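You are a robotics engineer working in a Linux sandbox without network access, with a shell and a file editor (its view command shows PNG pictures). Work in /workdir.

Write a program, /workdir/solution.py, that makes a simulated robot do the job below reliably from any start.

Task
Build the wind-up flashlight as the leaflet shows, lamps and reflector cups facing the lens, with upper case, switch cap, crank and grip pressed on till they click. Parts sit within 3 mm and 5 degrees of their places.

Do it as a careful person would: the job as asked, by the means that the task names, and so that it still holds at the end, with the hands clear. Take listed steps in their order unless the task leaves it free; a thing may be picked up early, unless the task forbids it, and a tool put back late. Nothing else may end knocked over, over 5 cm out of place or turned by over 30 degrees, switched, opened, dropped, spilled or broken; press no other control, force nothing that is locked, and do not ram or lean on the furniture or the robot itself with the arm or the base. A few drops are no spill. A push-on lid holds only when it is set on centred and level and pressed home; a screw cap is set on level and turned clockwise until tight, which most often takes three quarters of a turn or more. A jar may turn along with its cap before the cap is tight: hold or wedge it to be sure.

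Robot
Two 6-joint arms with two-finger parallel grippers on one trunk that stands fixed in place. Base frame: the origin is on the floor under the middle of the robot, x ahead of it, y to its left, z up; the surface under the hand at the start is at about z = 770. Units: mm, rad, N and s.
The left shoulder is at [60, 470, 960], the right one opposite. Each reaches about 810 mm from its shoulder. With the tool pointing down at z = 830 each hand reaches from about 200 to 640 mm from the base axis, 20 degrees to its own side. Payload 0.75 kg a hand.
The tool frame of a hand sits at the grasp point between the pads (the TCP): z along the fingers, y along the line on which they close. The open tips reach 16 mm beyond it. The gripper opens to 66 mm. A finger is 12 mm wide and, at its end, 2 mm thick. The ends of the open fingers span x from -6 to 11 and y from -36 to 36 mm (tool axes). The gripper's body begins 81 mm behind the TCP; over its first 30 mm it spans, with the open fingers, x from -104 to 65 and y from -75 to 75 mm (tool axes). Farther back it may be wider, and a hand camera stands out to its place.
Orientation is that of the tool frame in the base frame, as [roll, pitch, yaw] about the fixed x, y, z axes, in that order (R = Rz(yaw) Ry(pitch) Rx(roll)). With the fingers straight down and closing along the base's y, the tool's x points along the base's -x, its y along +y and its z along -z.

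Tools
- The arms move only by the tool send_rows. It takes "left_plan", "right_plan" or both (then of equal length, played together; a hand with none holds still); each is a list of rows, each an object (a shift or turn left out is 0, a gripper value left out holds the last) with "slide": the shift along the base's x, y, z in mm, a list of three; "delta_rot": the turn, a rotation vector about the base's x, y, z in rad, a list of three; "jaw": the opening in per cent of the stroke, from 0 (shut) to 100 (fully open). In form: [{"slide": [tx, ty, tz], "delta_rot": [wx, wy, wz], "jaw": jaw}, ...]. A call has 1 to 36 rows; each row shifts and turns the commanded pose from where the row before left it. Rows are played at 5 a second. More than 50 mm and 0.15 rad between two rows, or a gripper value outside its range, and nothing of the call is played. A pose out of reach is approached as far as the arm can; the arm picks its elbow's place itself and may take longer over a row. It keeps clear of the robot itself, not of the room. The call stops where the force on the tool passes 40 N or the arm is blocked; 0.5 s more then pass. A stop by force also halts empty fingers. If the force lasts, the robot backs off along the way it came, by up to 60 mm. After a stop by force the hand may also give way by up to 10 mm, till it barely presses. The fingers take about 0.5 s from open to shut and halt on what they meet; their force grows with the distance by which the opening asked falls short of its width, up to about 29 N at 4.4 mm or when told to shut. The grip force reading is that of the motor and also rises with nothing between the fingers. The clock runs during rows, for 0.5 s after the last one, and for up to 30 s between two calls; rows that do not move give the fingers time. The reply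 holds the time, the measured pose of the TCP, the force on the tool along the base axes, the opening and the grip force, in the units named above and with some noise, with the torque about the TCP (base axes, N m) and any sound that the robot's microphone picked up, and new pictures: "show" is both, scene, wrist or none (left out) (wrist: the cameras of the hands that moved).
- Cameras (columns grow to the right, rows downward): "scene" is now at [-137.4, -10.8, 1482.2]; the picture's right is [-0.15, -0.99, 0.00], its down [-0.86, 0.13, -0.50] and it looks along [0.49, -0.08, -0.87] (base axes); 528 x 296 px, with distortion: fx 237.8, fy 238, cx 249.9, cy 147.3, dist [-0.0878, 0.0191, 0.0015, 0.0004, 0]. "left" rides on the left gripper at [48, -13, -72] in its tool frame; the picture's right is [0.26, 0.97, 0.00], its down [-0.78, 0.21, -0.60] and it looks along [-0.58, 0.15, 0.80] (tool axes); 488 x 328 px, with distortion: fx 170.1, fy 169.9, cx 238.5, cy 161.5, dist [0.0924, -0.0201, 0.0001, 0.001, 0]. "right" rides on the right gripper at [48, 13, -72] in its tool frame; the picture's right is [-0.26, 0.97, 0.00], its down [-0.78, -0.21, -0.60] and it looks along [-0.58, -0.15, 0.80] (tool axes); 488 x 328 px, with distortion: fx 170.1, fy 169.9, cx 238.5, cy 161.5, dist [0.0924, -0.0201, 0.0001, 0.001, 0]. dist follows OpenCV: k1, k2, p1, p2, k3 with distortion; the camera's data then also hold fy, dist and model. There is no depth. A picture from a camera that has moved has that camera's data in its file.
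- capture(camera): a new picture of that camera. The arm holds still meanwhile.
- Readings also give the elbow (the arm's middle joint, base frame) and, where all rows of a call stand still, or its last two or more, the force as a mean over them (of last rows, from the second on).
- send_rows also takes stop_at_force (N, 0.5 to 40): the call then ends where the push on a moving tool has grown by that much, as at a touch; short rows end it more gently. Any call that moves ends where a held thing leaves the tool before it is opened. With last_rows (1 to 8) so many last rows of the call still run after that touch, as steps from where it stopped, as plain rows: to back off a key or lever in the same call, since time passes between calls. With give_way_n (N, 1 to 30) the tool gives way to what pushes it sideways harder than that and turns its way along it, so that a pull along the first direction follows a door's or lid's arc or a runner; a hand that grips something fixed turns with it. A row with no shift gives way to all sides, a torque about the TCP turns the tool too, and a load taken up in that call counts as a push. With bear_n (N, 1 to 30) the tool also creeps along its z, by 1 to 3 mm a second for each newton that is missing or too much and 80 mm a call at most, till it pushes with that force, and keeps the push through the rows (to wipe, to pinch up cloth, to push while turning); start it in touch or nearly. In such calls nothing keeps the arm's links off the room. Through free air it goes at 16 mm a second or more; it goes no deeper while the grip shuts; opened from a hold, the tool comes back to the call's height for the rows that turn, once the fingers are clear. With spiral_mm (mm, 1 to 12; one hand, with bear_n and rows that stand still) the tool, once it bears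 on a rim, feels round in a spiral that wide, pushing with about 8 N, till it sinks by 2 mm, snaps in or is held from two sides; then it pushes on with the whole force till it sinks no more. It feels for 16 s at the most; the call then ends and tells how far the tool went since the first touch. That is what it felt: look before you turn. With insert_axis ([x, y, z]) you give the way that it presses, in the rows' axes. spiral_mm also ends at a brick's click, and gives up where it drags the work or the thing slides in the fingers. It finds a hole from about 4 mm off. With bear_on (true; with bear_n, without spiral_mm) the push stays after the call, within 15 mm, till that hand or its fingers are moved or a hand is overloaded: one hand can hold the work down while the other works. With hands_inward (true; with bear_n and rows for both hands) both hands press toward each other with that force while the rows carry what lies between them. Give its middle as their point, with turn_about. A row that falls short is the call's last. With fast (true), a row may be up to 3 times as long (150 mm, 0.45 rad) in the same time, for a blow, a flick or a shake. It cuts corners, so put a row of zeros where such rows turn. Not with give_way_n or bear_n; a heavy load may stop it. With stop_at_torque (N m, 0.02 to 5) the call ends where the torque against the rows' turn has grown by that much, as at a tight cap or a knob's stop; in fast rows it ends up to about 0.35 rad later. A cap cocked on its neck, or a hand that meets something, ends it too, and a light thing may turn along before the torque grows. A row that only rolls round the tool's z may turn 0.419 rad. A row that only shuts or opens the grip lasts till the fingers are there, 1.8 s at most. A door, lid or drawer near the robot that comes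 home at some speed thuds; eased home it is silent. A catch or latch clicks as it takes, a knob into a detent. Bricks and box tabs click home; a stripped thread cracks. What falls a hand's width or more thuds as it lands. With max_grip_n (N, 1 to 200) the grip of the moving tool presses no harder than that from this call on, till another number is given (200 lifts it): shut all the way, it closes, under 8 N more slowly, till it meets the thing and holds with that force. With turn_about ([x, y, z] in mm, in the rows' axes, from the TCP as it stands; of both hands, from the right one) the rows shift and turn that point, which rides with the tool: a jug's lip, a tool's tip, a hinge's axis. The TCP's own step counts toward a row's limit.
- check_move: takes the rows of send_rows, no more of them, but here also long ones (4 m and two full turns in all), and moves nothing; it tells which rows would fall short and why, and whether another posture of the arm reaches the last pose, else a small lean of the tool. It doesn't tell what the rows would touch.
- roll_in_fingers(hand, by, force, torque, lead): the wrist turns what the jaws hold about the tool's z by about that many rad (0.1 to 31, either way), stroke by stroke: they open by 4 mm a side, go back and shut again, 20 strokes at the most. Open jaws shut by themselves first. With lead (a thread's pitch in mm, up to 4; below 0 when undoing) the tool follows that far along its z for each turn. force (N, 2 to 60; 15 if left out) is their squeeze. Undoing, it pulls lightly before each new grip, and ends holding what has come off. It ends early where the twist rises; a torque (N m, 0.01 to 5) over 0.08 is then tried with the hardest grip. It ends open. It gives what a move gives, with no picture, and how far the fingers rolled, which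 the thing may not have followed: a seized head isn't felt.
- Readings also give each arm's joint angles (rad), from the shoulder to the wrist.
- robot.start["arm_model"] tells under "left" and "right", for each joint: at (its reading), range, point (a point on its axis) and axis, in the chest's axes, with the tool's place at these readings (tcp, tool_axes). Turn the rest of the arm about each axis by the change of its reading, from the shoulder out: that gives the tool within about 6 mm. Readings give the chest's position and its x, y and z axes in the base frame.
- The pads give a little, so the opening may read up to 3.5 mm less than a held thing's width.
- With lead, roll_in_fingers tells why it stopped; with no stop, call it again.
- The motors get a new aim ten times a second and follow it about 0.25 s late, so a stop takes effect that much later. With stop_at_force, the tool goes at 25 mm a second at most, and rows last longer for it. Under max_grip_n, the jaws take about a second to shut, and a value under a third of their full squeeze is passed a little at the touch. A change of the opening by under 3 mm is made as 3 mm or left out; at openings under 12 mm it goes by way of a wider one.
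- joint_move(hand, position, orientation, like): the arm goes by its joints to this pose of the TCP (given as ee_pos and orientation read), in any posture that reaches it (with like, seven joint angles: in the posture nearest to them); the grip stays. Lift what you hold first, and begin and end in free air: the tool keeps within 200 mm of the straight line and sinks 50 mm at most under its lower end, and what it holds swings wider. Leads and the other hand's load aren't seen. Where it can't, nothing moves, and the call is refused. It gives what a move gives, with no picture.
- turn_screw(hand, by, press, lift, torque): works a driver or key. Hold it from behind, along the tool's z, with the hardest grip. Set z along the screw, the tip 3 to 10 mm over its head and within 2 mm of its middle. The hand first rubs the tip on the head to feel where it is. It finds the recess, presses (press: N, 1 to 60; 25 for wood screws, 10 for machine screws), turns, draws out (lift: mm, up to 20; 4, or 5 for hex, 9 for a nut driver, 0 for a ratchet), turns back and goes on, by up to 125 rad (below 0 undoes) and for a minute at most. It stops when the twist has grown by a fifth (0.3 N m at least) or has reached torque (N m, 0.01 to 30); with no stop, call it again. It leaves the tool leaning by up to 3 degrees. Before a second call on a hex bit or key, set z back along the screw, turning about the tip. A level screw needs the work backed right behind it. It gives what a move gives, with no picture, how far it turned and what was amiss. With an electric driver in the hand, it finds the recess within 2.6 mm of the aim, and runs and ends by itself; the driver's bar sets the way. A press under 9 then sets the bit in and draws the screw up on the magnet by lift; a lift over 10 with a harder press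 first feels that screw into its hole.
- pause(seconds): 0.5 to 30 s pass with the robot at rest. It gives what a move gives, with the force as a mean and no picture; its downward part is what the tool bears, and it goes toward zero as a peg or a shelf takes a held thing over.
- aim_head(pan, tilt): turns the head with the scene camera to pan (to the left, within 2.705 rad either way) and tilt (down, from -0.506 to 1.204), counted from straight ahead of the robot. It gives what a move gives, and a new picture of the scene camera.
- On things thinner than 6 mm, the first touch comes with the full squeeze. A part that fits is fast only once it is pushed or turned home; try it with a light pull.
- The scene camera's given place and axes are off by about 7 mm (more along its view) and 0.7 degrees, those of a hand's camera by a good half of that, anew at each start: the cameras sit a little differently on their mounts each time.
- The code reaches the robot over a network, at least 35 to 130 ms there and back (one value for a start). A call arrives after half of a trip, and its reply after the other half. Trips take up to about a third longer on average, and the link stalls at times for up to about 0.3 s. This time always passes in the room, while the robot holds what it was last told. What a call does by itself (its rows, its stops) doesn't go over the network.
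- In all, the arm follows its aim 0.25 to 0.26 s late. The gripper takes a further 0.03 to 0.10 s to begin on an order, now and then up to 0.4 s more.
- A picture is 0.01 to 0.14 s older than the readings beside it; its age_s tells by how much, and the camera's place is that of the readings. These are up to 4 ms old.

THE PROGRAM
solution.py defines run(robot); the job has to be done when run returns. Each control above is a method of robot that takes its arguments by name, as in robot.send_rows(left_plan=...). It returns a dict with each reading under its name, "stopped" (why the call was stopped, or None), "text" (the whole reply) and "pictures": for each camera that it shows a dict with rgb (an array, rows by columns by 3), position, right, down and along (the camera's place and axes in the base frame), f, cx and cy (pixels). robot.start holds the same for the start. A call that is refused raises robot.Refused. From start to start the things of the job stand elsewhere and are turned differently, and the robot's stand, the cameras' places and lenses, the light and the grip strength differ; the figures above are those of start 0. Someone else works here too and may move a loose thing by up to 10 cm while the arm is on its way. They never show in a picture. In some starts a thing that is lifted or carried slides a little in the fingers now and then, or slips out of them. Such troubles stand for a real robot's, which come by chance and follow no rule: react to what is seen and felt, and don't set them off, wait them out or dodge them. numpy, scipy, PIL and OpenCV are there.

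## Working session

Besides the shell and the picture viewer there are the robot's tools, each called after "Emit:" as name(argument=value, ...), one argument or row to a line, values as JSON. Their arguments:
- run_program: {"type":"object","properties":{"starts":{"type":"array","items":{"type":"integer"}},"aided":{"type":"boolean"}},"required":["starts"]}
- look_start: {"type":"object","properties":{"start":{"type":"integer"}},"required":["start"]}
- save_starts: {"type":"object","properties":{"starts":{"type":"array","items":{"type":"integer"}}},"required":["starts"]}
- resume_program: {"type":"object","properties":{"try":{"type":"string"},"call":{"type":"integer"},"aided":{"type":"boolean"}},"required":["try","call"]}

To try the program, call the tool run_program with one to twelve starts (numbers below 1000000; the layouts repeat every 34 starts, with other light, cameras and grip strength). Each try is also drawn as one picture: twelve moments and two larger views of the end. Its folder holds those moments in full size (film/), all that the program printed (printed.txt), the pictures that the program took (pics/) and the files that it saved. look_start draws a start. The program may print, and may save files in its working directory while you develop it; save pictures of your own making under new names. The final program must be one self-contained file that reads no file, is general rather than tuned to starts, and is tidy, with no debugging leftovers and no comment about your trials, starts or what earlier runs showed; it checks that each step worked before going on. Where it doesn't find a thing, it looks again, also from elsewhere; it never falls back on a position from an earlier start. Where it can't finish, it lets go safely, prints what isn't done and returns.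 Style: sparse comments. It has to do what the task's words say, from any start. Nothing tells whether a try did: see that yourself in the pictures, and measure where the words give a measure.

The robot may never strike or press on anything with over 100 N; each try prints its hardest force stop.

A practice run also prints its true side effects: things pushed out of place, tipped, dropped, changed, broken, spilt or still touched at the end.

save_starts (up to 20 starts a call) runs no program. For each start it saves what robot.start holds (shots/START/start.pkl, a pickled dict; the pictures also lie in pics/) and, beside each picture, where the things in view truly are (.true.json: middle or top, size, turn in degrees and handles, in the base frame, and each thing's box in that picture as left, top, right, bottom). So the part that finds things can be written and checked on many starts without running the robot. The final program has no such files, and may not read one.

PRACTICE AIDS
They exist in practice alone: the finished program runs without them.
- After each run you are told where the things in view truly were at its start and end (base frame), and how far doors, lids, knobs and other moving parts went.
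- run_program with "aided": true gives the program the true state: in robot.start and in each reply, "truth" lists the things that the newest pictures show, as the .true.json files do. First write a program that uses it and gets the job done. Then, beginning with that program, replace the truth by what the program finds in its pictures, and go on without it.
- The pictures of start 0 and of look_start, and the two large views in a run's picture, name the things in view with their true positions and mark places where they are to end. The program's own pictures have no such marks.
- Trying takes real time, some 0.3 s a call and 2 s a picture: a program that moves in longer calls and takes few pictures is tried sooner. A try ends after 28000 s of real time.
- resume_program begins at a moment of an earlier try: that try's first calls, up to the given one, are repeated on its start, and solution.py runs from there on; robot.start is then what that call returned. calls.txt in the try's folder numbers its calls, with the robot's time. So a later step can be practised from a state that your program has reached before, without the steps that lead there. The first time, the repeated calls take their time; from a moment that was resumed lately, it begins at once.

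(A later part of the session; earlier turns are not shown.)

```bash
cd /workdir; cat src/h_search.py; cat dev.py; cat t20.py
```

```text
# ---------------------------------------------------------------- finding things

def bench_in(picture):
    """The bench's pose in the base frame from a picture of the head camera, or None."""
    gains = white_balance(picture)
    if gains is None:
        return None
    view, top = View(picture, gains), TABLE_Z + MAT_THICK
    blue = cv2.morphologyEx((view.like(MAT) > 0.4).astype(np.uint8), cv2.MORPH_OPEN, np.ones((3, 3)))
    count, labels, stats, _ = cv2.connectedComponentsWithStats(blue)
    if count < 2:
        return None
    large = 1 + np.flatnonzero(stats[1:, 4] > 0.15 * stats[1:, 4].max())
    hull = cv2.convexHull(np.argwhere(np.isin(labels, large))[:, ::-1])
    orange = (view.like(ORANGE) > 0.4) * cv2.fillConvexPoly(np.zeros_like(blue), hull, 1)
    count, _, stats, centres = cv2.connectedComponentsWithStats(orange)
    middle, size, yaw = cv2.minAreaRect(view.on_plane(hull[:, 0], top)[:, :2].astype(np.float32))
    if count < 2 or not 400 < max(size) < 700:
        return None
    case = view.on_plane(centres[1 + stats[1:, 4].argmax()], top + 10)[:2]
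    yaw = (yaw + 90 * (size[1] > size[0])) * DEG
    if (case - middle) @ [-np.sin(yaw), np.cos(yaw)] < 0:
        yaw += np.pi
    rough = frame(rot(EZ * yaw), (*case, top))
    T = hunt([view], BENCH, rough, spread([12, 12, 6], [0.7, 0.7, 3]), [(TABLE_TOP, rough)], 8).T
    return frame(rot(EZ * heading(T)), (*T[:2, 3], top))


def mat_edge(xy):
    """The distance from a place to the mat's nearest edge, the way out across that edge, and the point on it."""
    inside = np.array([xy[0] - MAT_X[0], MAT_X[1] - xy[0], xy[1] - MAT_Y[0], MAT_Y[1] - xy[1]])
    out = (-EX, EX, -EY, EY)[inside.argmin()]
    return abs(inside.min()), out, xy + out * inside.min()


def set_down(kind, R, xy):
    """The pose in which a part, turned by R and with its middle over xy, touches the ground."""
    T = frame(R, np.r_[xy[:2], 0] - R @ kind.middle)
    X = apply(T, kind.shape.points)
    return shift(z=(ground(X) - X[:, 2]).max()) @ T


def headings(kind, up, step):
    yaws = [0] if kind.spins and abs(up[2]) > 0.99 else np.arange(0, 2 * np.pi - 0.01, step)
    return [rot(EZ * yaw) @ align(up, EZ) for yaw in yaws]


def lies_flat(kind, T):
    return np.ptp(ground(apply(T, kind.shape.points))) == 0


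def rest_info(kind, T):
    """What is known of a resting part beforehand: one that straddles the mat's edge may lean."""
    flat = lies_flat(kind, T)
    return about(spread([6, 6, 0.8 if flat else 3], [1, 1, 12] if flat else [9, 9, 12]), T[:3, :3] @ kind.middle)


def nearest_views(views, point, count):
    """The views that show a point best, from directions that differ."""
    def seen(v):
        uv = v.see(point + np.array([[0, 0, 0], [12, 0, 0], [-12, 0, 0], [0, 12, 0], [0, -12, 0]]))
        return v.shows(uv).all() and not (cast(v.bodies, v.rays(uv))[0] < norm(point - v.pose[:3, 3]) - 15).any()
    left, chosen = [v for v in views if seen(v)], []
    while left and len(chosen) < count:
        def cost(v):
            way = v.pose[:3, 3] - point
            return norm(way) * (1 + sum(np.exp(-angle(way, c.pose[:3, 3] - point) / 0.25) for c in chosen))
        chosen.append(min(left, key=cost))
        left.remove(chosen[-1])
    return chosen


def merit(fit):
    return (fit.support - 0.08) * fit.count ** 0.6


def intrudes(kind, T, others):
    X = apply(T, kind.shape.points[::len(kind.shape.points) // 40])
    near = [(shape, S) for shape, S in others if shape is BENCH or norm(S[:3, 3] - T[:3, 3]) < 90 + 2 * kind.radius]
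    return any(shape.distance(apply(inv(S), X)).min() < -1.4 for shape, S in near if shape is not TABLE_TOP)


def locate(kind, views, centre, others, radius=0.0, keep=8):
    """The best fit of a part that rests somewhere round centre, tried in all its ways of resting."""
    distance, out, edge = mat_edge(centre)
    tilts = [0] + ([12, 24, 36] if kind.spins else [14]) * int(distance < kind.radius + radius)
    guesses = []
    for up in kind.ups:
        for R in headings(kind, up, 2 * np.pi / max(24, int(kind.radius * 1.2))):
            for tilt in tilts if kind.spins and up[2] > 0.99 else tilts[:2]:
                tilted = rot(np.cross(EZ, out) * tilt * DEG) @ R
                places = [centre] if len(tilts) == 1 else [edge + out * kind.radius * k for k in ((0.4,) if tilt else (-1, 1))]
                for T in (set_down(kind, tilted, place) for place in places):
                    guesses.append((0, shift(*(centre - apply(T, kind.middle))[:2]) @ T))
    wide = radius + 5 + 0.35 * kind.radius
    for view, reach, count in zip(views, (wide, 4, 3), (6 * keep, 2 * keep, keep)):
        slid = []
        for total, T in guesses:
            outline, middle = Outline(view, kind.shape, T), apply(T, kind.middle)
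            if len(outline.uv) < 9:
                slid.append((total, T))
                continue
            pixels = reach * view.f / norm(middle - view.pose[:3, 3])
            for score, d in slide(outline, pixels, max(1.2, pixels / 14), 2 if reach == wide else 1):
                S = set_down(kind, T[:3, :3], view.on_plane(view.see(middle) + d, middle[2])) if reach == wide else T
                slid.append((total + score * outline.border.sum() ** 0.3, S))
        slid.sort(key=lambda g: -g[0])
        guesses = list(islice((g for g in slid if reach != wide or not intrudes(kind, g[1], others)), count)) or slid[:count]
    fits = [Fit(views, kind.shape, T, rest_info(kind, T), others, (4, 3, 2, 1.5)) for _, T in guesses[:keep]]
    return polish(kind, views, max(fits, key=merit), others)


def about_middle(kind, T, x):
    return nudge(T @ shift(*kind.middle), x) @ shift(*-kind.middle)


def polish(kind, views, best, others, tries=10):
    """Shakes a fit out of a nearby false minimum."""
    random = np.random.default_rng(0)
    for _ in range(tries):
        tilt = 0 if lies_flat(kind, best.T) else 0.1
        T = about_middle(kind, best.T, random.normal(size=6) * [1.5, 1.5, 0, tilt, tilt, 3 / kind.radius])
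        T = set_down(kind, T[:3, :3], apply(T, kind.middle))
        best = max(best, Fit(views, kind.shape, T, rest_info(kind, T), others, (3, 2, 1.5, 1.5)), key=merit)
    return best


def conviction(fit):
    """A fit's support, weighed by how well the holes and lamps show where it puts them."""
    if not fit.outlines:
        return 1e-6
    marked = np.concatenate([np.isin([o.inner, o.outer], (HOLE, YELLOW)).any(0) for o in fit.outlines])
    return fit.support * (fit.hits[marked].mean() / 0.12 if marked.sum() > 20 else 1) + 1e-6


def right_way_round(kind, views, T, others):
    """The better of the fits of a resting part as it seems to lie and turned round, and how many times better it is."""
    fits = [polish(kind, views, Fit(views, kind.shape, S, rest_info(kind, S), others, (3, 2, 1.5)), others, 4)
            for S in (T, T @ kind.half_turn(kind.wrong))]
    worse, better = sorted(fits, key=conviction)
    return better, conviction(better) / conviction(worse)


class Overview:
    """A level just over the ground as many views show it, and how odd each place of it looks that no known body hides."""
    STEP = 2.0
    x, y = np.meshgrid(np.arange(-366, 366, STEP), np.arange(-196, 96, STEP))
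    CELLS = np.dstack([x, y, ground(np.dstack([x, y]))])

    def __init__(self, views, bodies, height=0.0):
        on_mat = self.CELLS[..., 2] == 0
        tones, weights = map(np.array, zip(*[self.laid_flat(view, bodies, height) for view in views]))
        seen = np.minimum(weights.sum(0) / 0.1, 1)
        weights /= weights.sum(0) + 1e-6
        order = np.argsort(tones, 0)
        below = np.cumsum(np.take_along_axis(np.broadcast_to(weights[..., None], tones.shape), order, 0), 0) < 0.5
        self.tones = np.take_along_axis(np.take_along_axis(tones, order, 0), below[:-1].sum(0)[None], 0)[0]
        colour = self.tones[..., 1:].copy()
        mat, table = np.array(LOOKS[MAT][:2]), np.array(LOOKS[TABLE][:2])
        mixed = colour - table - np.clip((colour - table) @ (mat - table) / norm(mat - table) ** 2, 0, 1.1)[..., None] * (mat - table)
        band = 9 + 2 * int(height / 4)
        border = cv2.morphologyEx(on_mat.astype(np.uint8), cv2.MORPH_GRADIENT, np.ones((band, band))) > 0
        for area, plain in (on_mat, mat), (~on_mat, table):
            colour[area] -= plain + self.blur(np.clip(colour - plain, -0.06, 0.06), 25, (area & ~border) * seen)[area]
        colour[border] = mixed[border]
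        tint = (self.blur(colour, 2, seen) ** 2).sum(-1) / np.where(on_mat | border, 0.12, 0.07) ** 2
        light = tones[..., 0]
        detail = sum(w * np.minimum(np.abs(v - self.blur(v, 4, w > 0)) / 0.25, 1) for v, w in zip(light, weights))
        detail = self.blur(detail, 3, ~border * (self.y > TABLE_EDGE + 7) * seen)
        self.odd = np.clip(tint / (1 + tint) + 2 * np.maximum(detail - 0.15, 0), 0, 1) * seen * (self.y > TABLE_EDGE + 1)

    def blur(self, image, mm, weight):
        weight = np.float32(weight).reshape(weight.shape + (1,) * (image.ndim - 2))
        total, count = (cv2.GaussianBlur(np.float32(a), (0, 0), mm / self.STEP) for a in (image * weight, weight))
        return total / (count.reshape(weight.shape) + 1e-5)

    def laid_flat(self, view, bodies, height):
        free, to_cam = view.inside.astype(np.uint8), inv(view.pose)
        for shape, T in view.bodies + [(shape, to_cam @ T) for shape, T in bodies + [(BENCH, I4)]]:
            for piece in shape.pieces:
                P = apply(T, corners_of(piece))
                if piece['stuff'] != MAT and P[:, 2].min() > 1:
                    cv2.fillConvexPoly(free, cv2.convexHull(np.clip(view.pixel(P), -5000, 5000).astype(np.int32)), 0)
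        X = self.CELLS + height * EZ
        P = apply(to_cam, X)
        uv, far = view.pixel(P).astype(np.float32), np.linalg.norm(P, axis=-1)
        weight = (200 / np.maximum(far, 150)) ** 4 * (view.pose[2, 3] - X[..., 2]) / far * (P[..., 2] > 20)
        weight *= np.where(ground(view.on_plane(uv, 0)) == self.CELLS[..., 2], 1, 0.02 + (height > 0))
        weight *= cv2.remap(cv2.erode(free, np.ones((7, 7))), uv, None, cv2.INTER_NEAREST)
        return cv2.remap(view.tones, uv, None, cv2.INTER_LINEAR), weight.astype(np.float32)

    def blobs(self):
        """Masks of the odd places, with how odd they are at least."""
        blobs, taken = [], np.zeros(self.odd.shape, bool)
        for level in 0.8, 0.55:
            solid = (self.odd > level).astype(np.uint8)
            solid -= cv2.morphologyEx(solid, cv2.MORPH_OPEN, np.ones((1, 65))) * (self.CELLS[..., 2] < 0)
            thick = cv2.morphologyEx(solid, cv2.MORPH_OPEN, cv2.getStructuringElement(cv2.MORPH_ELLIPSE, (5, 5)))
            solid = cv2.morphologyEx(thick, cv2.MORPH_CLOSE, np.ones((7, 7)))
            count, labels = cv2.connectedComponents(solid)
            blobs += [(labels == k, level) for k in range(1, count) if taken[labels == k].mean() < 0.6]
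            taken |= solid > 0
        return blobs

    def spots(self, kind):
        """Odd places, each with a cost for how little its size and colour suit a kind."""
        colour, (small, middle, large) = likeness(self.tones, kind.colour), np.sort(kind.size)
        for mask, level in self.blobs():
            whole, own = self.CELLS[mask], self.CELLS[mask & (colour > 0.3)]
            for cells in [whole] + [own] * (8 < len(own) < 0.6 * len(whole)):
                centre, size, _ = cv2.minAreaRect(np.float32(cells[:, :2]))
                area = len(cells) * self.STEP ** 2
                cost = (np.log((max(size) + self.STEP) / (large + 5)) / 0.35) ** 2
                cost += (np.log(area / np.clip(area, 0.8 * small * large, 1.5 * middle * large + 200)) / 0.5) ** 2
                cost += 10 * (0.8 - level) + 3 * (centre[1] < MAT_Y[0]) + 5 * (centre[1] > 82) + 1.5 * (cells is own)
                yield cost - 2 * np.log(0.03 + colour[mask].sum() / len(cells)), np.r_[centre, whole[:, 2].max() + small / 2]


def candidates(kind, views, bodies):
    """The places where the views may show a part of this kind, the likeliest first."""
    heights = [0] + [30] * (kind.colour in (MIRROR, GLASS))
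    spots = []
    for cost, spot in sorted((s for h in heights for s in Overview(views, bodies, h).spots(kind)), key=lambda s: s[0]):
        if cost < 16 and all(norm(spot - other) > 10 for other in spots):
            spots.append(spot)
    return spots


def find(kind, views, bodies):
    """The best fit of a kind among its likeliest places, or None."""
    best, worth = None, 0.9 * kind.plain
    for rank, spot in enumerate(candidates(kind, views, bodies)[:4]):
        nearest = nearest_views(views, spot, 3)
        if nearest and worth < 1.4 * kind.plain:
            fit = locate(kind, nearest, spot, [(BENCH, I4), (TABLE_TOP, I4)] + bodies, 12)
            if fit.support * 0.9 ** rank > worth and not intrudes(kind, fit.T, bodies):
                best, worth = fit, fit.support * 0.9 ** rank
    return best
import glob,pickle,sys,time
for _f in sorted(glob.glob('/workdir/src/*.py')):
    exec(compile(open(_f).read(),_f,'exec'))
np.set_printoptions(suppress=True,linewidth=200,precision=2)
def sheet(ims,cols,out='/workdir/v/a.png'):
    H=max(i.shape[0] for i in ims); W=max(i.shape[1] for i in ims)
    o=np.zeros((H*((len(ims)+cols-1)//cols),W*min(cols,len(ims)),3),np.uint8)
    for k,i in enumerate(ims): o[k//cols*H:k//cols*H+i.shape[0],k%cols*W:k%cols*W+i.shape[1]]=i
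    cv2.imwrite(out,o[...,::-1])
def overlay(view,items,centre=None,size=(120,120),s=3,label='',others=(),gamma=1.0,flip=True):
    """items: list of (shape,T)"""
    outs=[Outline(view,sh,T,[b for k,b in enumerate(items) if k!=i]+list(others)) for i,(sh,T) in enumerate(items)]
    if centre is None:
        uv=outs[0].uv; centre=(uv.min(0)+uv.max(0))/2 if len(uv) else view.c
    x0=np.array(centre)-np.array(size)/2
    g=np.stack(np.meshgrid(np.arange(int(size[0]*s)),np.arange(int(size[1]*s))),-1)/s+x0
    im=(255*(np.clip(view.sample(g),0,255)/255)**gamma).astype(np.uint8)
    for k,o in enumerate(outs):
        for u,b in zip(o.uv,o.border):
            p=np.rint((u-x0)*s).astype(int)
            if 0<=p[0]<im.shape[1] and 0<=p[1]<im.shape[0]:
                im[p[1]:p[1]+(1 if s<4 else 2),p[0]:p[0]+(1 if s<4 else 2)]=[(0,255,0) if b else (0,255,255),(255,0,255),(255,255,0),(255,255,255)][k%4]
    im=im[::-1,::-1].copy() if flip else im
    cv2.putText(im,label,(3,13),0,0.45,(255,255,255),1)
    return im
def bundle(make,P,items,rounds=((4,1),(3,1),(2,1),(1.5,1),(1.5,1)),fixed=(),sig=3.0,step=1.5137,verbose=True,crease=0.5):
    """items: list of dict(views,T,info,[prior],[others],[kw]); make(p,**kw)->pieces. Refines P and each T"""
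    names=[k for k in P if k not in fixed]; P=dict(P); P0=dict(P)
    def mk(P,kw): return Shape(make(type('o',(),P),**kw),step)
    for it in items: it.setdefault('prior',it['T'])
    for reach,_ in rounds:
        cache={}; blocks=[]
        for it in items:
            T=it['T']; rows=[]
            for v in it['views']:
                kw=getattr(v,'kw',it.get('kw',{})); key=repr(kw)
                if key not in cache:
                    sh=mk(P,kw); alt=[]
                    for k in names:
                        for e in (1e-3,-1e-3):
                            a=mk({**P,k:P[k]+e},kw)
                            if len(a.edges(EZ*100+EX*100)[0])==len(sh.edges(EZ*100+EX*100)[0]): break
                        alt.append((a,e))
                    cache[key]=sh,alt
                sh,alt=cache[key]
                o=Outline(v,sh,T,it.get('others',()))
                if 'keep' in it: o.only(it['keep'](o))
                if len(o.uv)<4: continue
                uv,J=edge_rows(o,T); off,st=o.search(uv,reach)
                eye=inv(inv(v.pose)@T)[:3,3]
                Jp=np.array([((a.edges(eye)[0][o.index]-o.X)@T[:3,:3].T*J[:,:3]).sum(1)/e for a,e in alt]).T.reshape(len(J),len(names))
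                rows.append((J,Jp,off,st*np.where(o.border,1,crease)*np.minimum(o.length,1.5)))
            blocks.append([np.concatenate(z) for z in zip(*rows)] if rows else None)
        xp=np.zeros(len(names)); xs=[np.zeros(6) for _ in items]
        for width in np.array([1,.6,.4,.3,.25])*reach:
            H=np.eye(len(names))/sig**2; g=-np.array([P[k]-P0[k] for k in names])/sig**2; keep=[]
            for it,b,x in zip(items,blocks,xs):
                if b is None: keep.append(None); continue
                J,Jp,off,w0=b; res=off-J@x-Jp@xp; w=w0/(1+(res/width)**2)**2/0.5**2
                A=it['info']+J.T@(w[:,None]*J); B=J.T@(w[:,None]*Jp); a=J.T@(w*off)-it['info']@gap(it['T'],it['prior'])
                Ai=np.linalg.inv(A); H+=Jp.T@(w[:,None]*Jp)-B.T@Ai@B; g+=Jp.T@(w*off)-B.T@Ai@a; keep.append((Ai,B,a))
                it['score']=(w0*np.exp(-.5*(res/.6)**2)).sum()/len(w0); it['rms']=np.sqrt((w*res**2).sum()/w.sum()); it['A']=A
            xp=np.linalg.solve(H,g); xs=[k[0]@(k[2]-k[1]@xp) if k else np.zeros(6) for k in keep]
        for it,x in zip(items,xs): it['T']=nudge(it['T'],x)
        for k,d in zip(names,xp): P[k]=float(P[k]+d)
    sd=np.sqrt(np.diag(np.linalg.inv(H)))
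    if verbose: print(', '.join('%s=%.2f(%.2f)'%(k,P[k],s) for k,s in zip(names,sd))); print('score',np.array([it.get('score',0) for it in items]),'rms',np.mean([it.get('rms',0) for it in items]))
    return P
def tool_of(r,h): return frame(Rotation.from_euler('xyz',r[h+'_orientation']).as_matrix(),r[h+'_ee_pos'])
def obj(P): return type('o',(),P)
def mount_of(L,h,n=12):
    """camera pose in the true tool frame from the fingers"""
    E=[e for e in L if h in e['r'].get('pictures',{}) and e['r'][h+'_width']>64]
    E=E[::max(1,len(E)//n)]; V=[]
    Cs=[inv(tool_of(e['r'],h))@View(e['r']['pictures'][h]).pose for e in E]
    C=nudge(Cs[0],np.mean([gap(c,Cs[0]) for c in Cs],0))
    for e in E:
        v=View(e['r']['pictures'][h]); v.pose=C; V.append(v)
    sh=Shape(fingers(65.9)[0:4])
    best=max((Fit(V[:3],sh,shift(0,0,z),spread(4,.5),reaches=(8,5,3,2),prior=np.eye(4)) for z in(-6,0,6)),key=lambda f:f.score)
    f=Fit(V,sh,best.T,spread(4,.5),reaches=(2,1.5),prior=np.eye(4))
    return inv(f.T)@C
def view_of(e,h,mount):
    v=View(e['r']['pictures'][h]); v.pose=tool_of(e['r'],h)@mount; v.bodies=[(Shape(fingers(e['r'][h+'_width'])),inv(mount))]; v.h_=h; v.e=e
    return v

import json
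LAY=json.load(open('/workdir/layouts.json'))
def case_of(s):
    b=LAY[str(s%34)]
    if s%34==7: return frame(rot([0,0,-np.pi/2]),[570,20,779])
    if 'lamp board' in b: c=b['lamp board'][0]['centre']; return frame(rot([0,0,-np.pi/2]),[c[0],c[1]+135,779])
    c=b['front lens'][0]['centre']; return frame(rot([0,0,-np.pi/2]),[c[0],c[1]+195,779])
U=np.array([1,1,1,57.3,57.3,57.3])

def truth_of(robot):
    tr={t['name']:t for t in robot.start.get('truth',[])}
    return min(LAY,key=lambda k:sum(min([norm(np.array(t['centre'])-u['centre']) for u in LAY[k].get(n,[])]+[99]) for n,t in tr.items()))
TNAME=dict(zip([s[0] for s in STEPS],['dynamo','storage cell','storage cell','small gear','middle gear','drive gear','lamp board','triple reflector','front lens','upper case','switch cap','winding crank','crank grip']))
def true_part(L,name):
    l=LAY[str(int(L)%34)].get(TNAME[name],[]); k=int(name=='second cell')
    if len(l)<=k: return None,None
    return apply(inv(case_of(int(L))),l[k]['centre']),l[k]
def record(ws,LOG):
    f=ws.place_view
    def g(arm,shot,*a,**k):
        v=f(arm,shot,*a,**k); v.rec=dict(arm=arm.name,shot=shot,pose=v.pose,mount=arm.mount,gains=arm.gains,score=v.score,tag=getattr(ws,'tag','')); LOG.append(v.rec); return v
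    ws.place_view=g
def load_view(e):
    v=View(e['shot'][0],e['gains']); v.pose=e['pose']; v.bodies=[(Shape(fingers(e['shot'][2]),50),inv(e['mount']))]; v.score=e['score']; return v
class Dev(Builder):
    ims=[]; low=[]
    def note(self,part,tag,fit=None,view=None,d=None,arm=None):
        if tag=='lower': self.low.append('%.1f,%.1f,%.1f'%tuple(d)); return
        if self.low: print('   lower',' '.join(self.low)); self.low.clear()
        s='   '+tag
        if fit is not None: s+=' %.2f'%fit.score
        if d is not None: s+=' '+','.join('%.1f'%x for x in d*U[:len(d)])
        if arm is not None:
            r=arm.reply; s+=' w%.1f F%s'%(arm.width,','.join('%.0f'%x for x in r[arm.name+'_contact_force']))
            s+=' '+' | '.join(l[:110] for l in r['text'].split('\n') if not l.startswith(('left_','right_','time','chest','head','truth','left joints','right joints')))
        print(s,flush=True)
        if fit is not None and view is not None:
            w=max(70,part.kind.radius*2.6*view.f/norm(view.pose[:3,3]-apply(fit.T,part.kind.middle)))
            self.ims.append(overlay(view,[(part.kind.shape,fit.T)],None,(w,w),180/w,part.name[:7]+' '+tag,gamma=.75,others=self.scenery(part)))
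            k=(len(self.ims)-1)//40; sheet(self.ims[k*40:],10,'ov%d.png'%k)
    def save(self,name,calls):
        st=dict(calls=calls,parts=[(p.pose,p.built) for p in self.parts],active=self.active and self.active.name,arms=[{k:v for k,v in a.__dict__.items() if k not in('robot','calibration','slack','reply')}|dict(cal=a.calibration.__dict__,slack=a.slack.__dict__) for a in self.arms])
        pickle.dump(st,open(name+'.pkl','wb')); print('saved',name,calls)
    def load(self,fn):
        st=pickle.load(open(fn,'rb'))
        for p,(T,b) in zip(self.parts,st['parts']): p.pose,p.built=T,b
        for a,d in zip(self.arms,st['arms']):
            a.calibration.__dict__.update(d.pop('cal')); a.slack.__dict__.update(d.pop('slack')); a.__dict__.update(d)
            if a.name==st['active']: self.active=a
class Count:
    def __init__(s,r,n=0):
        s.r=r; s.n=n; s.start=r.start; s.Refused=r.Refused
        if n: s.start={**r.start,'pictures':pickle.load(open('/workdir/shots/0/start.pkl','rb'))['pictures']}
    def __getattr__(s,k):
        f=getattr(s.r,k)
        def g(*a,**kw): s.n+=1; return f(*a,**kw)
        return g
from dev import *
class FakeArm:
    def __init__(s,side,B): s.side=side; s.calibration=Calibration(side); s.calibration.room=inv(B); s.name='LR'[side>0]
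def rough_pose(L,n,k):
    c,t=true_part(L,n)
    if c is None: return None
    yaw=(t['yaw']+90)*DEG; tilt=t['tilt']
    if tilt>160: up=k.ups[-1] if k is CRANK else -EZ
    elif tilt>70: up=k.ups[1]
    else: up=k.ups[0]
    R=rot(EZ*yaw)@align(up,EZ)
    if 10<tilt<70: R=rot(np.cross(EZ,mat_edge(c)[1])*tilt*DEG)@R
    return set_down(k,R,c)
if __name__=='__main__':
  for L in sys.argv[1].split(',') if sys.argv[1]!='all' else range(34):
    B=case_of(int(L)); arms=[FakeArm(-1,B),FakeArm(1,B)]; P=[Part(*s) for s in STEPS]; out=[]; t0=time.time()
    for p in P: p.pose=rough_pose(L,p.name,p.kind)
    for p in P:
        if p.pose is None: p.pose=p.seat; continue
        ter=Terrain([(BENCH,I4)]+[(o.kind.shape,o.pose) for o in P if o is not p and o.pose is not None]); txt=[]
        for leg in range(4):
            cost,m=plan(arms,p,ter)
            if m is None: txt.append('FAIL'); break
            a,g,T0,T1,last=m; G=p.kind.grasps[g]; l0,l1=(angle((T@G)[:3,2],-EZ)/DEG for T in(T0,T1))
            txt.append('%s%.0f/%.0f'%(arms[a].name,l0,l1)+('w%.0f'%p.kind.widths[g] if len(set(p.kind.widths))>1 else '')+('=%.1f'%cost if leg==0 else '')+('^' if last and T1[2,3]-p.seat[2,3]>1 and T1[2,2]>0 else '')); p.pose=T1
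            if last: break
        p.pose=p.seat; out.append(p.name.replace(' ','')[:4]+':'+'>'.join(txt))
    print(L,' '.join(out),'%.0fs'%(time.time()-t0),flush=True)
```

```bash
cd /workdir; sed -n 1,275p src/i_job.py
```

```text
# ---------------------------------------------------------------- keeping track of the bench

class Missing(Exception):
    """Something that cannot be found; the job ends."""


class Part:
    def __init__(self, name, kind, host=None, place=(0, 0, 0)):
        self.name, self.kind, self.host, self.place = name, kind, host, shift(*place)
        self.pose, self.built, self.snapped = None, False, False
        self.dislike = np.zeros((2, len(kind.grasps)))

    @property
    def centre(self):
        return apply(self.pose, self.kind.middle)

    @property
    def seat(self):
        T = self.host.pose @ self.place
        return shift(*T[:3, 3]) if self.host.kind.spins else T

    def misplacement(self):
        """How far the part is beside its seat and above it, and by how many degrees it is turned."""
        D = inv(self.seat) @ self.pose @ self.kind.turns
        off, axes = apply(D[0], self.kind.middle) - self.kind.middle, [2] if self.kind.spins else [0, 1, 2]
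        return norm(off[:2]), off[2], np.arccos(np.clip(D[:, axes, axes].min(1).max(), -1, 1)) / DEG

    def sits(self):
        beside, above, turned = self.misplacement()
        return np.hypot(beside, above) < 2.3 and turned < 5

    def is_engaged(self):
        beside, above, turned = self.misplacement()
        return beside < 5 and above < self.kind.entry - 1 and turned < 16

    def is_on_case(self):
        return self.pose is not None and (np.abs(self.centre[:2]) < [78, 30]).all()


def kit():
    """The parts by name, as far as the leaflet and the fixtures tell where they are."""
    parts = {'lower case': Part('lower case', LOWER_CASE)}
    for name, kind, host, place in STEPS:
        parts[name] = Part(name, kind, parts[host], place)
    for name, x in zip(('lower case', 'lamp board', 'lens'), (0, *HOLDERS)):
        parts[name].pose = shift(x)
    return parts


# Where each arm looks on its side of the bench, and from which direction.
SURVEY = [(30, -30, (0, -0.5, 1)), (20, 0, (0.7, 0, 1)), (60, 0, (-0.4, -0.5, 1)), (60, -130, (0.3, 0.3, 1)),
          (200, -130, (0, -0.3, 1)), (310, -110, (-0.3, 0, 1)), (290, 20, (0, -0.4, 1)), (230, 65, (-0.2, -0.3, 1)),
          (150, 30, (0.4, -0.3, 1))]


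class Workshop:
    """The robot at its bench: it keeps track of the arms, the cameras and the parts."""

    def __init__(self, robot):
        self.robot, self.kit = robot, kit()
        self.arms = [Arm(robot, name) for name in ('left', 'right')]
        self.parts = [self.kit[step[0]] for step in STEPS]
        self.active, self.views, self.random = None, [], np.random.default_rng(0)

    def bodies(self, *but):
        return [(p.kind.shape, p.pose) for p in self.parts if p.pose is not None and p not in but]

    def scenery(self, *but):
        return [(FIXTURES if self.kit['lower case'] in but else BENCH, I4), (TABLE_TOP, I4)] + self.bodies(*but)

    def terrain(self, *but):
        return Terrain([(BENCH, I4)] + self.bodies(*but))

    def go(self, arm, T, jaw, terrain, load=np.zeros((0, 3)), spare=0):
        points = np.vstack([finger_points(max(arm.width, jaw or 0))[::7], BODY, load])
        for _ in range(2):
            arm.travel(T, lambda S: terrain.lift(shift(z=-spare) @ S, points) if terrain else 0, jaw)
            if norm(gap(T, arm.pose) * [1, 1, 1, 200, 200, 200]) < 30:
                return
        raise Trouble(f'the {arm.name} arm does not get there')

    def park(self, arm):
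        T = arm.calibration.room @ frame(DOWN, (300, -430 * arm.side, 1000))
        self.go(arm, T, 66, self.terrain() if arm.calibration.room is not I4 else None)

    def use(self, arm):
        if self.active not in (None, arm):
            self.park(self.active)
        self.active = arm

    def find_bench(self):
        for arm in self.arms:
            self.park(arm)
        for pan, tilt in (0, 1.0), (0, 0.85), (0.25, 0.95), (-0.25, 0.95):
            bench = bench_in(self.robot.aim_head(pan=pan, tilt=tilt)['pictures']['scene'])
            if bench is not None:
                for arm in self.arms:
                    arm.calibration.room = inv(bench)
                return
        raise Missing('the lower case was not found')

    def place_view(self, arm, shot, tries=2, learn=True, held=()):
        """The view of a shot, placed by the bench that it shows, and how well that fits; it also calibrates the arm."""
        origin = np.zeros(3)
        T, doubt = arm.calibration.expect(shot[1], origin)
        view = arm.view(*shot)
        view.bodies += [(shape, inv(arm.mount) @ H) for shape, H in held]
        fit = hunt([view], BENCH, I4, np.linalg.inv(doubt), self.scenery()[1:], tries)
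        if fit.score > 0.15:
            view.pose = inv(fit.T) @ view.pose
            if learn:
                arm.calibration.learn(shot[1], origin, inv(fit.T) @ T, np.linalg.inv(fit.info))
        return view, fit.score

    def look(self, arm, held=(), free=True):
        return self.place_view(arm, arm.shot(free), held=held)[0]

    def survey_shots(self, arm, vary=0.0):
        self.use(arm)
        terrain, shots, mirror = self.terrain(), [], np.array([arm.side, 1, 1])
        for x, y, wish in SURVEY:
            target, wish = np.array([[x, y, 0], wish]) * mirror + self.random.normal(size=(2, 3)) * [[20, 20, 0], [0.3, 0.3, 0]] * vary
            T = lookout(arm, terrain, target, 205, wish, 60)[0]
            if T is not None:
                with suppress(Trouble):
                    self.go(arm, T, 66, terrain, spare=45)
                    shots.append(arm.shot())
        return shots

    def calibrate(self, arm):
        """Surveys the arm's side of the bench and learns the arm's errors from it; returns the views."""
        blank = arm.calibration
        for vary in 0, 1, 1:
            shots, results = self.survey_shots(arm, vary), []
            arm.find_fingers(shots)
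            for first in range(3):
                arm.calibration = deepcopy(blank)
                order = shots[first:3] + shots[:first] + shots[3:]
                scores = [self.place_view(arm, shot, (32, 12, 8, 4)[min(k, 3)])[1] for k, shot in enumerate(order)]
                results.append((np.mean(scores[:4]), arm.calibration))
                if results[-1][0] > 0.36:
                    break
            score, arm.calibration = max(results, key=lambda r: r[0])
            if score > 0.2:
                return [self.place_view(arm, shot, learn=False)[0] for shot in shots]
            arm.calibration = blank
        raise Missing(f'the {arm.name} camera does not find the bench')

    def survey(self):
        return [self.place_view(arm, shot)[0] for arm in self.arms for shot in self.survey_shots(arm, 1)]

    def take_stock(self, views):
        """Checks where the loose parts are thought to be, and looks for those that are not there."""
        loose = [self.kit[name] for name in EASIEST_TO_TELL if not self.kit[name].built]
        for part in loose:
            nearest = [] if part.pose is None else nearest_views(views, part.centre, 3)
            if nearest and self.fit(part, nearest, 2, 3).support < 0.55 * part.kind.plain:
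                part.pose = None
        for part in loose:
            if part.pose is None:
                fit = find(part.kind, views, self.bodies())
                part.pose = fit and fit.T

    def close_views(self, centre, bearings=(0, 100, -100, 180, 50, -50), distance=140):
        """Three views of a place from different sides."""
        terrain, views, eyes = self.terrain(), [], []
        first = self.active if abs(centre[0]) < 80 else self.arms[int(centre[0] > 0)]
        for arm in sorted(self.arms, key=lambda arm: arm is not first):
            home = unit((apply(arm.calibration.room, shoulder(arm.side)) - centre) * [1, 1, 0])
            for bearing in bearings:
                T = lookout(arm, terrain, centre, distance, rot(EZ * bearing * DEG) @ home * 0.75 + EZ, 25)[0]
                if T is None or any(norm((T @ arm.mount)[:3, 3] - eye) < 40 for eye in eyes):
                    continue
                self.use(arm)
                eyes.append((T @ arm.mount)[:3, 3])
                with suppress(Trouble):
                    self.go(arm, T, 66, terrain)
                    views.append(self.look(arm))
                if len(views) == 3:
                    break
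            if len(views) > 1:
                self.views = views
                return views
        raise Trouble('the place cannot be seen')

    def fit(self, part, views, mm, degrees, tries=1):
        """A fit of a part near where it is thought to be."""
        info = about(spread(mm, degrees), part.pose[:3, :3] @ part.kind.middle)
        return hunt(views, part.kind.shape, part.pose, info, self.scenery(part), tries)

    def refit_host(self, part, views):
        """The lower case is loose in its jig, and what is on it has play."""
        host = part.host
        tilt = 25 / host.kind.radius * (1 + (host.kind is CRANK))
        fit = hunt(views, host.kind.shape, host.pose, spread([0.6, 0.6, 0.25], [tilt, tilt, 2 * tilt]), self.scenery(host))
        if fit.support > 0.4 * host.kind.plain:
            host.pose = fit.T

    def track(self, part, views):
        """Fits a part that is on the case; whether it shows."""
        self.refit_host(part, views)
        fits = [self.fit(part, views, [0.8, 0.8, 1.5], 2.5, 2), self.fit(part, views, [3, 3, 4], 10, 16)]
        best = fits[fits[1].support > 1.15 * fits[0].support]
        if best.support > 0.5 * part.kind.plain:
            part.pose = best.T
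        return best.support > 0.5 * part.kind.plain

    def inspect(self, part, centre, leniency=1.0):
        """Looks at a place from near by; whether the part rests there."""
        kind, views = part.kind, self.close_views(centre)
        rivals = [p for p in self.parts if not p.built and p.pose is not None and norm(p.centre - centre) < 12]
        others = self.scenery(part, *rivals)
        fit = locate(kind, views, centre, others, 4)
        if part.pose is not None:
            fit = max(fit, polish(kind, views, self.fit(part, views, [2, 2, 1], 3), others, 3), key=merit)
        if fit.support < leniency * kind.plain or intrudes(kind, fit.T, self.bodies(*(p for p in self.parts if not p.built))):
            return False
        if kind.wrong is not None:
            fit, margin = right_way_round(kind, views, fit.T, others)
            if margin < 1.15:
                views = views + self.close_views(apply(fit.T, kind.middle), (50, -50, 140, -140, 0), 112)
                fit = right_way_round(kind, views, fit.T, others)[0]
        for rival in rivals:
            rival.pose = None
        part.pose = fit.T
        return True

    def seek(self, part):
        """Finds a part, looking ever more widely; someone may have moved it."""
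        if part.is_on_case() and self.track(part, self.close_views(part.centre)):
            return
        if part.pose is not None:
            if self.inspect(part, part.centre):
                return
            part.pose = None
            fit = find(part.kind, self.views, self.bodies())
            if fit and self.inspect(part, apply(fit.T, part.kind.middle)):
                return
        for leniency in 1.0, 0.85, 0.75:
            views, tried = self.survey(), []
            self.take_stock(views)
            spots = [] if part.pose is None else [part.centre]
            spots += candidates(part.kind, views, self.bodies(part))[:3]
            spots += candidates(part.kind, views, self.bodies(*(p for p in self.parts if not p.built)))[:4]
            del views
            for spot in spots:
                if all(norm(spot - other) > 12 for other in tried):
                    tried.append(spot)
                    if self.inspect(part, spot, leniency):
                        return
                    part.pose = None
        raise Missing(f'the {part.name} was not found')


# ---------------------------------------------------------------- handling the parts

class Builder(Workshop):
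    """held: the part in the active hand, its pose there and the width by which it is held."""
    held = None

    def hover(self, arm, T, tolerance=0.9):
        """Goes straight to a pose and sees to it that the tool is turned as asked."""
        arm.line(T)
        for _ in range(3):
            if norm(gap(T, arm.pose)[3:]) > tolerance * DEG:
                arm.line(T)

    def check_hold(self, arm):
        part, _, width = self.held
        if not max(0.7, width - 4.5) < arm.width < width + 2.2:
            raise Trouble(f'the {part.name} is not in the fingers as it should be')

    def grasp(self, arm, part, G, width):
```

```bash
cd /workdir; sed -n 276,560p src/i_job.py
```

```text
        """Brings the fingers round a part by sight and shuts them."""
        kind = part.kind
        overlap = np.clip(apply(part.pose, kind.shape.points)[:, 2].max() - apply(part.pose @ G, PAD)[2], 4, 12)
        self.use(arm)
        self.go(arm, shift(z=overlap + 24) @ part.pose @ G, np.clip(width + PICK_PLAY, 10, 66), self.terrain())
        for mm in 0.8, 0.4:
            fit = self.fit(part, [self.look(arm)], [mm, mm, 0.3], [1, 1, 0.5 + mm])
            if fit.count > 25 and fit.support < 0.35 * kind.plain:
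                raise Trouble(f'the {part.name} is no longer there')
            part.pose = fit.T
            if mm > 0.5:
                self.hover(arm, shift(z=overlap + 7) @ part.pose @ G)
        goal = apply(part.pose @ G, PAD)
        arm.settle(PAD, goal + EZ * (overlap + 1), 0.8, 3)
        if arm.lower(PAD, goal, 0.8) > 2.5:
            raise Trouble('the fingers are blocked')
        arm.settle(PAD, goal, 0.45, 4)
        miss = gap(inv(arm.pose) @ part.pose @ G @ shift(*PAD), shift(*PAD))
        arm.grip(0)
        self.held = part, nudge(shift(*PAD), miss * [1, 0, 1, 0, 1, 0]) @ shift(*-PAD) @ inv(G), width
        self.check_hold(arm)

    def in_hand(self, arm, host=False, free=True):
        """Looks how the part sits in the fingers, and with host where its seat is; returns how far it has slid."""
        part, H, width = self.held
        self.check_hold(arm)
        view = self.look(arm, [(part.kind.shape, H)], free)
        tool, rider = arm.pose, view.bodies.pop()
        view.pose = tool @ arm.mount

        def fit(mm, degrees, tries):
            info = about(spread(mm, degrees, tool[:3, :3]), tool[:3, :3] @ (PAD - H[:3, 3]))
            return hunt([view], part.kind.shape, tool @ H, info, self.scenery(part), tries)

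        still, slid = fit([0.5, 0.25, 0.4], [0.7, 1.7, 0.7], 1), fit([3, 0.4, 3], [1.5, 10, 3], 16)
        now = inv(tool) @ (slid if slid.support > 1.3 * still.support + 0.02 else still).T
        self.held = part, now, width
        if host:
            view.bodies.append((rider[0], inv(arm.mount) @ now))
            self.refit_host(part, [view])
        return np.abs(apply(now, part.kind.shape.points) - apply(H, part.kind.shape.points)).max()

    def carry(self, arm, T, options, height, play, host=False):
        """Brings the held part to a height over the pose T, or over a better one of options if it slides in the fingers."""
        part, H, width = self.held
        terrain = self.terrain()
        self.go(arm, shift(z=height + 12) @ T @ inv(H), None, terrain, apply(H, part.kind.shape.points[::5]))
        for looks in range(5):
            before = part.seat if host else I4
            slid = self.in_hand(arm, host)
            H, moved = self.held[1], (part.seat if host else I4) @ inv(before)
            T, options = moved @ T, [(moved @ S, cost) for S, cost in options]
            if slid < 1.5 and looks:
                return T
            if slid > 2:
                T = best_place(arm, part.kind, H, options, terrain, width + play)
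                if T is None:
                    break
                self.go(arm, shift(z=height + 12) @ T @ inv(H), None, terrain, apply(H, part.kind.shape.points[::5]))
            self.hover(arm, shift(z=height) @ T @ inv(H), 0.6)
        raise Trouble(f'the {part.name} has slid in the fingers')

    def let_go(self, arm, play):
        part, H, width = self.held
        if arm.width > 0.7:
            part.pose = arm.pose @ H
        arm.grip(min(max(width, arm.width) + play + 0.5, 66))
        self.held = None
        arm.lead_to(np.zeros(6))
        arm.rise(18)

    def put_down(self, arm, T):
        T = self.carry(arm, T, [(shift(z=z) @ T, z) for z in (0, 2, 4)], 9, PICK_PLAY)
        arm.lower(PAD, apply(T @ inv(self.held[1]), PAD), -0.3)
        self.let_go(arm, PICK_PLAY)

    def insert(self, arm, T):
        """Sets the held part into its seat, feeling for it if it is caught, and pushes it home."""
        part = self.held[0]
        kind = part.kind
        rise = apply(T, kind.middle)[2] - apply(part.seat, kind.middle)[2]
        T = self.carry(arm, T, seats(part), kind.entry + 8 - rise, SEAT_PLAY, True)
        rise = apply(T, kind.middle)[2] - apply(part.seat, kind.middle)[2]
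        goal = apply(part.seat, EZ * kind.entry) - EZ * kind.entry
        point = apply(self.held[1] @ inv(T), part.seat[:3, 3] + EZ * rise)
        caught, depth, snaps = max(kind.entry - 2 - kind.give, rise + 1), rise - 0.7 * kind.give, arm.snaps
        arm.settle(point, goal + EZ * (kind.entry + 2.2), 0.3, 8)
        height = arm.lower(point, goal, depth)
        if height > caught:
            arm.feel_round()
            height = arm.lower(point, goal, depth)
        self.check_hold(arm)
        if height > caught:
            raise Trouble(f'the {part.name} does not find its seat')
        if arm.snaps == snaps and (kind.clicks or height > rise + 1):
            arm.push(point, 31 if kind.clicks else 6, goal[2] + rise - 2.5 - 2 * kind.give if kind.clicks else goal[2] + rise + 0.5)
        part.snapped = kind.clicks and arm.snaps > snaps
        self.let_go(arm, SEAT_PLAY)
        if arm.width and part.pose is not None:
            part.pose = shift(z=-rise) @ T

    def press(self, part):
        """Presses a part home with the shut fingertips."""
        kind, terrain = part.kind, self.terrain()
        top = apply(part.pose, kind.top) if kind.clicks else part.centre + kind.top - kind.middle
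        poses = LOOKOUTS.copy()
        poses[:, :3, 3] = top + EZ * 3 - poses[:, :3, :3] @ PAD
        choices = [cheapest(poses, strain(arm, poses) + (arm is not self.active), lambda T: terrain.crowding(T, 0)) for arm in self.arms]
        arm, (T, _) = min(zip(self.arms, choices), key=lambda choice: choice[1][1])
        if T is None:
            raise Trouble(f'there is no room to press the {part.name}')
        self.use(arm)
        self.go(arm, shift(z=20) @ T, 0, terrain)
        self.look(arm)
        self.hover(arm, shift(z=7) @ T)
        self.look(arm)
        tips = PAD + np.array([[-4.85, 0, 0], [4.85, 0, 0]])
        lowness = np.exp(-(tips - PAD) @ T[2, :3] / 0.7)
        point, snaps = lowness @ tips / lowness.sum(), arm.snaps
        arm.settle(point, top + EZ * 3)
        arm.lower(point, top, -kind.entry)
        arm.push(point, 33 if kind.clicks else 6, top[2] - kind.entry - 2 * kind.give)
        part.snapped = kind.clicks and arm.snaps > snaps
        arm.rise(15)

    def move(self, part, goals):
        """Makes one move of a part toward one of goals; None stands for its seat."""
        move = plan(self.arms, part, goals or seats(part), self.terrain(part))
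        if move is None:
            return False
        k, grasp, part.pose, T, last = move
        arm, width = self.arms[k], part.kind.widths[grasp]
        lift = part.kind.entry + 5 if part.is_on_case() else 12
        part.dislike[k, grasp] += 1.0
        part.dislike[k, part.kind.widths == width] += 0.4
        self.grasp(arm, part, part.kind.grasps[grasp], width)
        part.pose = None
        arm.rise(max(lift, 12))
        self.check_hold(arm)
        if last and not goals:
            self.insert(arm, T)
        else:
            self.put_down(arm, T)
        return True

    def make_room(self, part):
        """Takes away the loose part that lies nearest to one that cannot be reached."""
        near = [p for p in self.parts if not p.built and p is not part and p.pose is not None]
        for other in sorted(near, key=lambda p: norm(p.centre - part.centre) - p.kind.radius)[:2]:
            self.seek(other)
            if self.move(other, resting_places(other.kind, self.terrain())):
                return
        raise Trouble(f'the {part.name} cannot be grasped')

    def free_hand(self):
        """After a mishap: lifts the hand clear and puts down what it still holds."""
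        arm = self.active
        if self.held is None:
            return
        part, H, width = self.held
        if part.pose is not None or arm.width < 0.7:
            pose, under = part.pose, apply(arm.pose, PAD) * [1, 1, 0]
            self.let_go(arm, SEAT_PLAY if part.is_on_case() else PICK_PLAY)
            part.pose = set_down(part.kind, np.eye(3), under) if pose is None else pose
            return
        arm.lead_to(np.zeros(6))
        arm.rise(12)
        terrain, R = self.terrain(), (arm.pose @ H)[:3, :3]
        hanging = [(shift(z=z) @ set_down(part.kind, R, spot), 6 + z / 2) for spot in terrain.free_spots(20) for z in (0, 4, 10, 18)]
        T = best_place(arm, part.kind, H, resting_places(part.kind, terrain) + hanging, terrain, arm.width + PICK_PLAY)
        if T is None:
            raise Trouble(f'there is no room to put the {part.name} down')
        self.go(arm, shift(z=15) @ T @ inv(H), None, terrain, apply(H, part.kind.shape.points[::5]))
        arm.lower(PAD, apply(T @ inv(H), PAD), -0.3)
        self.let_go(arm, PICK_PLAY)

    def build(self, part):
        """Goes on with a part until it is seen in its seat, or has clicked."""
        part.built, pressed = False, False
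        for _ in range(16):
            try:
                self.free_hand()
                if part.snapped:
                    self.track(part, self.close_views(part.centre))
                else:
                    self.seek(part)
                part.built = part.snapped if part.kind.clicks else part.sits()
                if part.built:
                    return
                pressed = part.is_engaged() and not pressed
                if pressed:
                    self.press(part)
                elif not self.move(part, None):
                    self.make_room(part)
            except Trouble as trouble:
                print(f'{part.name}: {trouble}')
        raise Missing(f'the {part.name} does not go into its place')

    def review(self):
        """Before the case is closed: builds anew what has come out of its seat."""
        inner = [p for p in self.parts if p.built]
        for x in -30, 50:
            views = self.close_views(np.array([x, 0, 20.0]))
            for part in inner:
                if abs(part.centre[0] - x) < 40 and self.track(part, views) and not part.sits():
                    part.built = False
        for part in inner:
            if not part.built:
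                self.build(part)

    def turn_crank(self, angles):
        crank, grip = self.kit['crank'], self.kit['grip']
        k, grasp, path = plan_stroke(self.arms, crank, angles, self.terrain(crank, grip))
        arm = self.arms[k]
        crank.dislike[k, grasp] += 0.5
        self.grasp(arm, crank, crank.kind.grasps[grasp], crank.kind.widths[grasp])
        self.in_hand(arm, free=False)
        H = self.held[1]
        for piece in np.array_split(path, len(path) // 3):
            poses = [shift(z=-0.7) @ T @ inv(H) for T in piece]
            arm.follow([arm.calibration.joints(S) for a, b in zip([arm.pose] + poses, poses) for S in straight(a, b) or [b]], free=False)
            arm.step(H[:3, 3], piece[-1][:3, 3] - 0.5 * EZ, free=False)
            crank.pose = arm.pose @ H
            grip.pose = grip.seat
        self.let_go(arm, PICK_PLAY)

    def rest_crank(self):
        """The crank tips its gear over by more than is allowed, unless it is wound on until the switch cap bears it."""
        crank, grip = self.kit['crank'], self.kit['grip']
        for _ in range(8):
            try:
                self.free_hand()
                views = self.close_views(crank.centre)
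                crank.pose = hunt(views, crank.kind.shape, crank.pose, spread(1, [3, 3, 5]), self.scenery(crank, grip), 8).T
                grip.pose = grip.seat
                left = wrap(heading(self.kit['upper case'].pose) + np.pi - heading(crank.pose))
                if abs(left) < 5 * DEG:
                    return
                self.turn_crank([left] + [left - 2 * np.pi * np.sign(left)] * int(abs(left) > 2.6))
            except Trouble as trouble:
                print(f'crank: {trouble}')
        raise Missing('the crank does not rest on the switch cap')

    def work(self):
        self.find_bench()
        self.take_stock(sum((self.calibrate(arm) for arm in self.arms), []))
        for part in self.parts:
            if part.kind is UPPER_CASE:
                self.review()
            self.build(part)
        self.rest_crank()

    def withdraw(self):
        for _ in range(2):
            with suppress(Trouble):
                self.free_hand()
        for _ in range(2):
            with suppress(Trouble):
                if self.active:
                    self.park(self.active)
                return


def run(robot):
    builder = Builder(robot)
    try:
        builder.work()
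        print('The flashlight is built.')
    except (Trouble, Missing) as trouble:
        print(f'Stopped: {trouble}. Not mounted:', ', '.join(p.name for p in builder.parts if not p.built) or 'nothing')
    finally:
        builder.withdraw()
```

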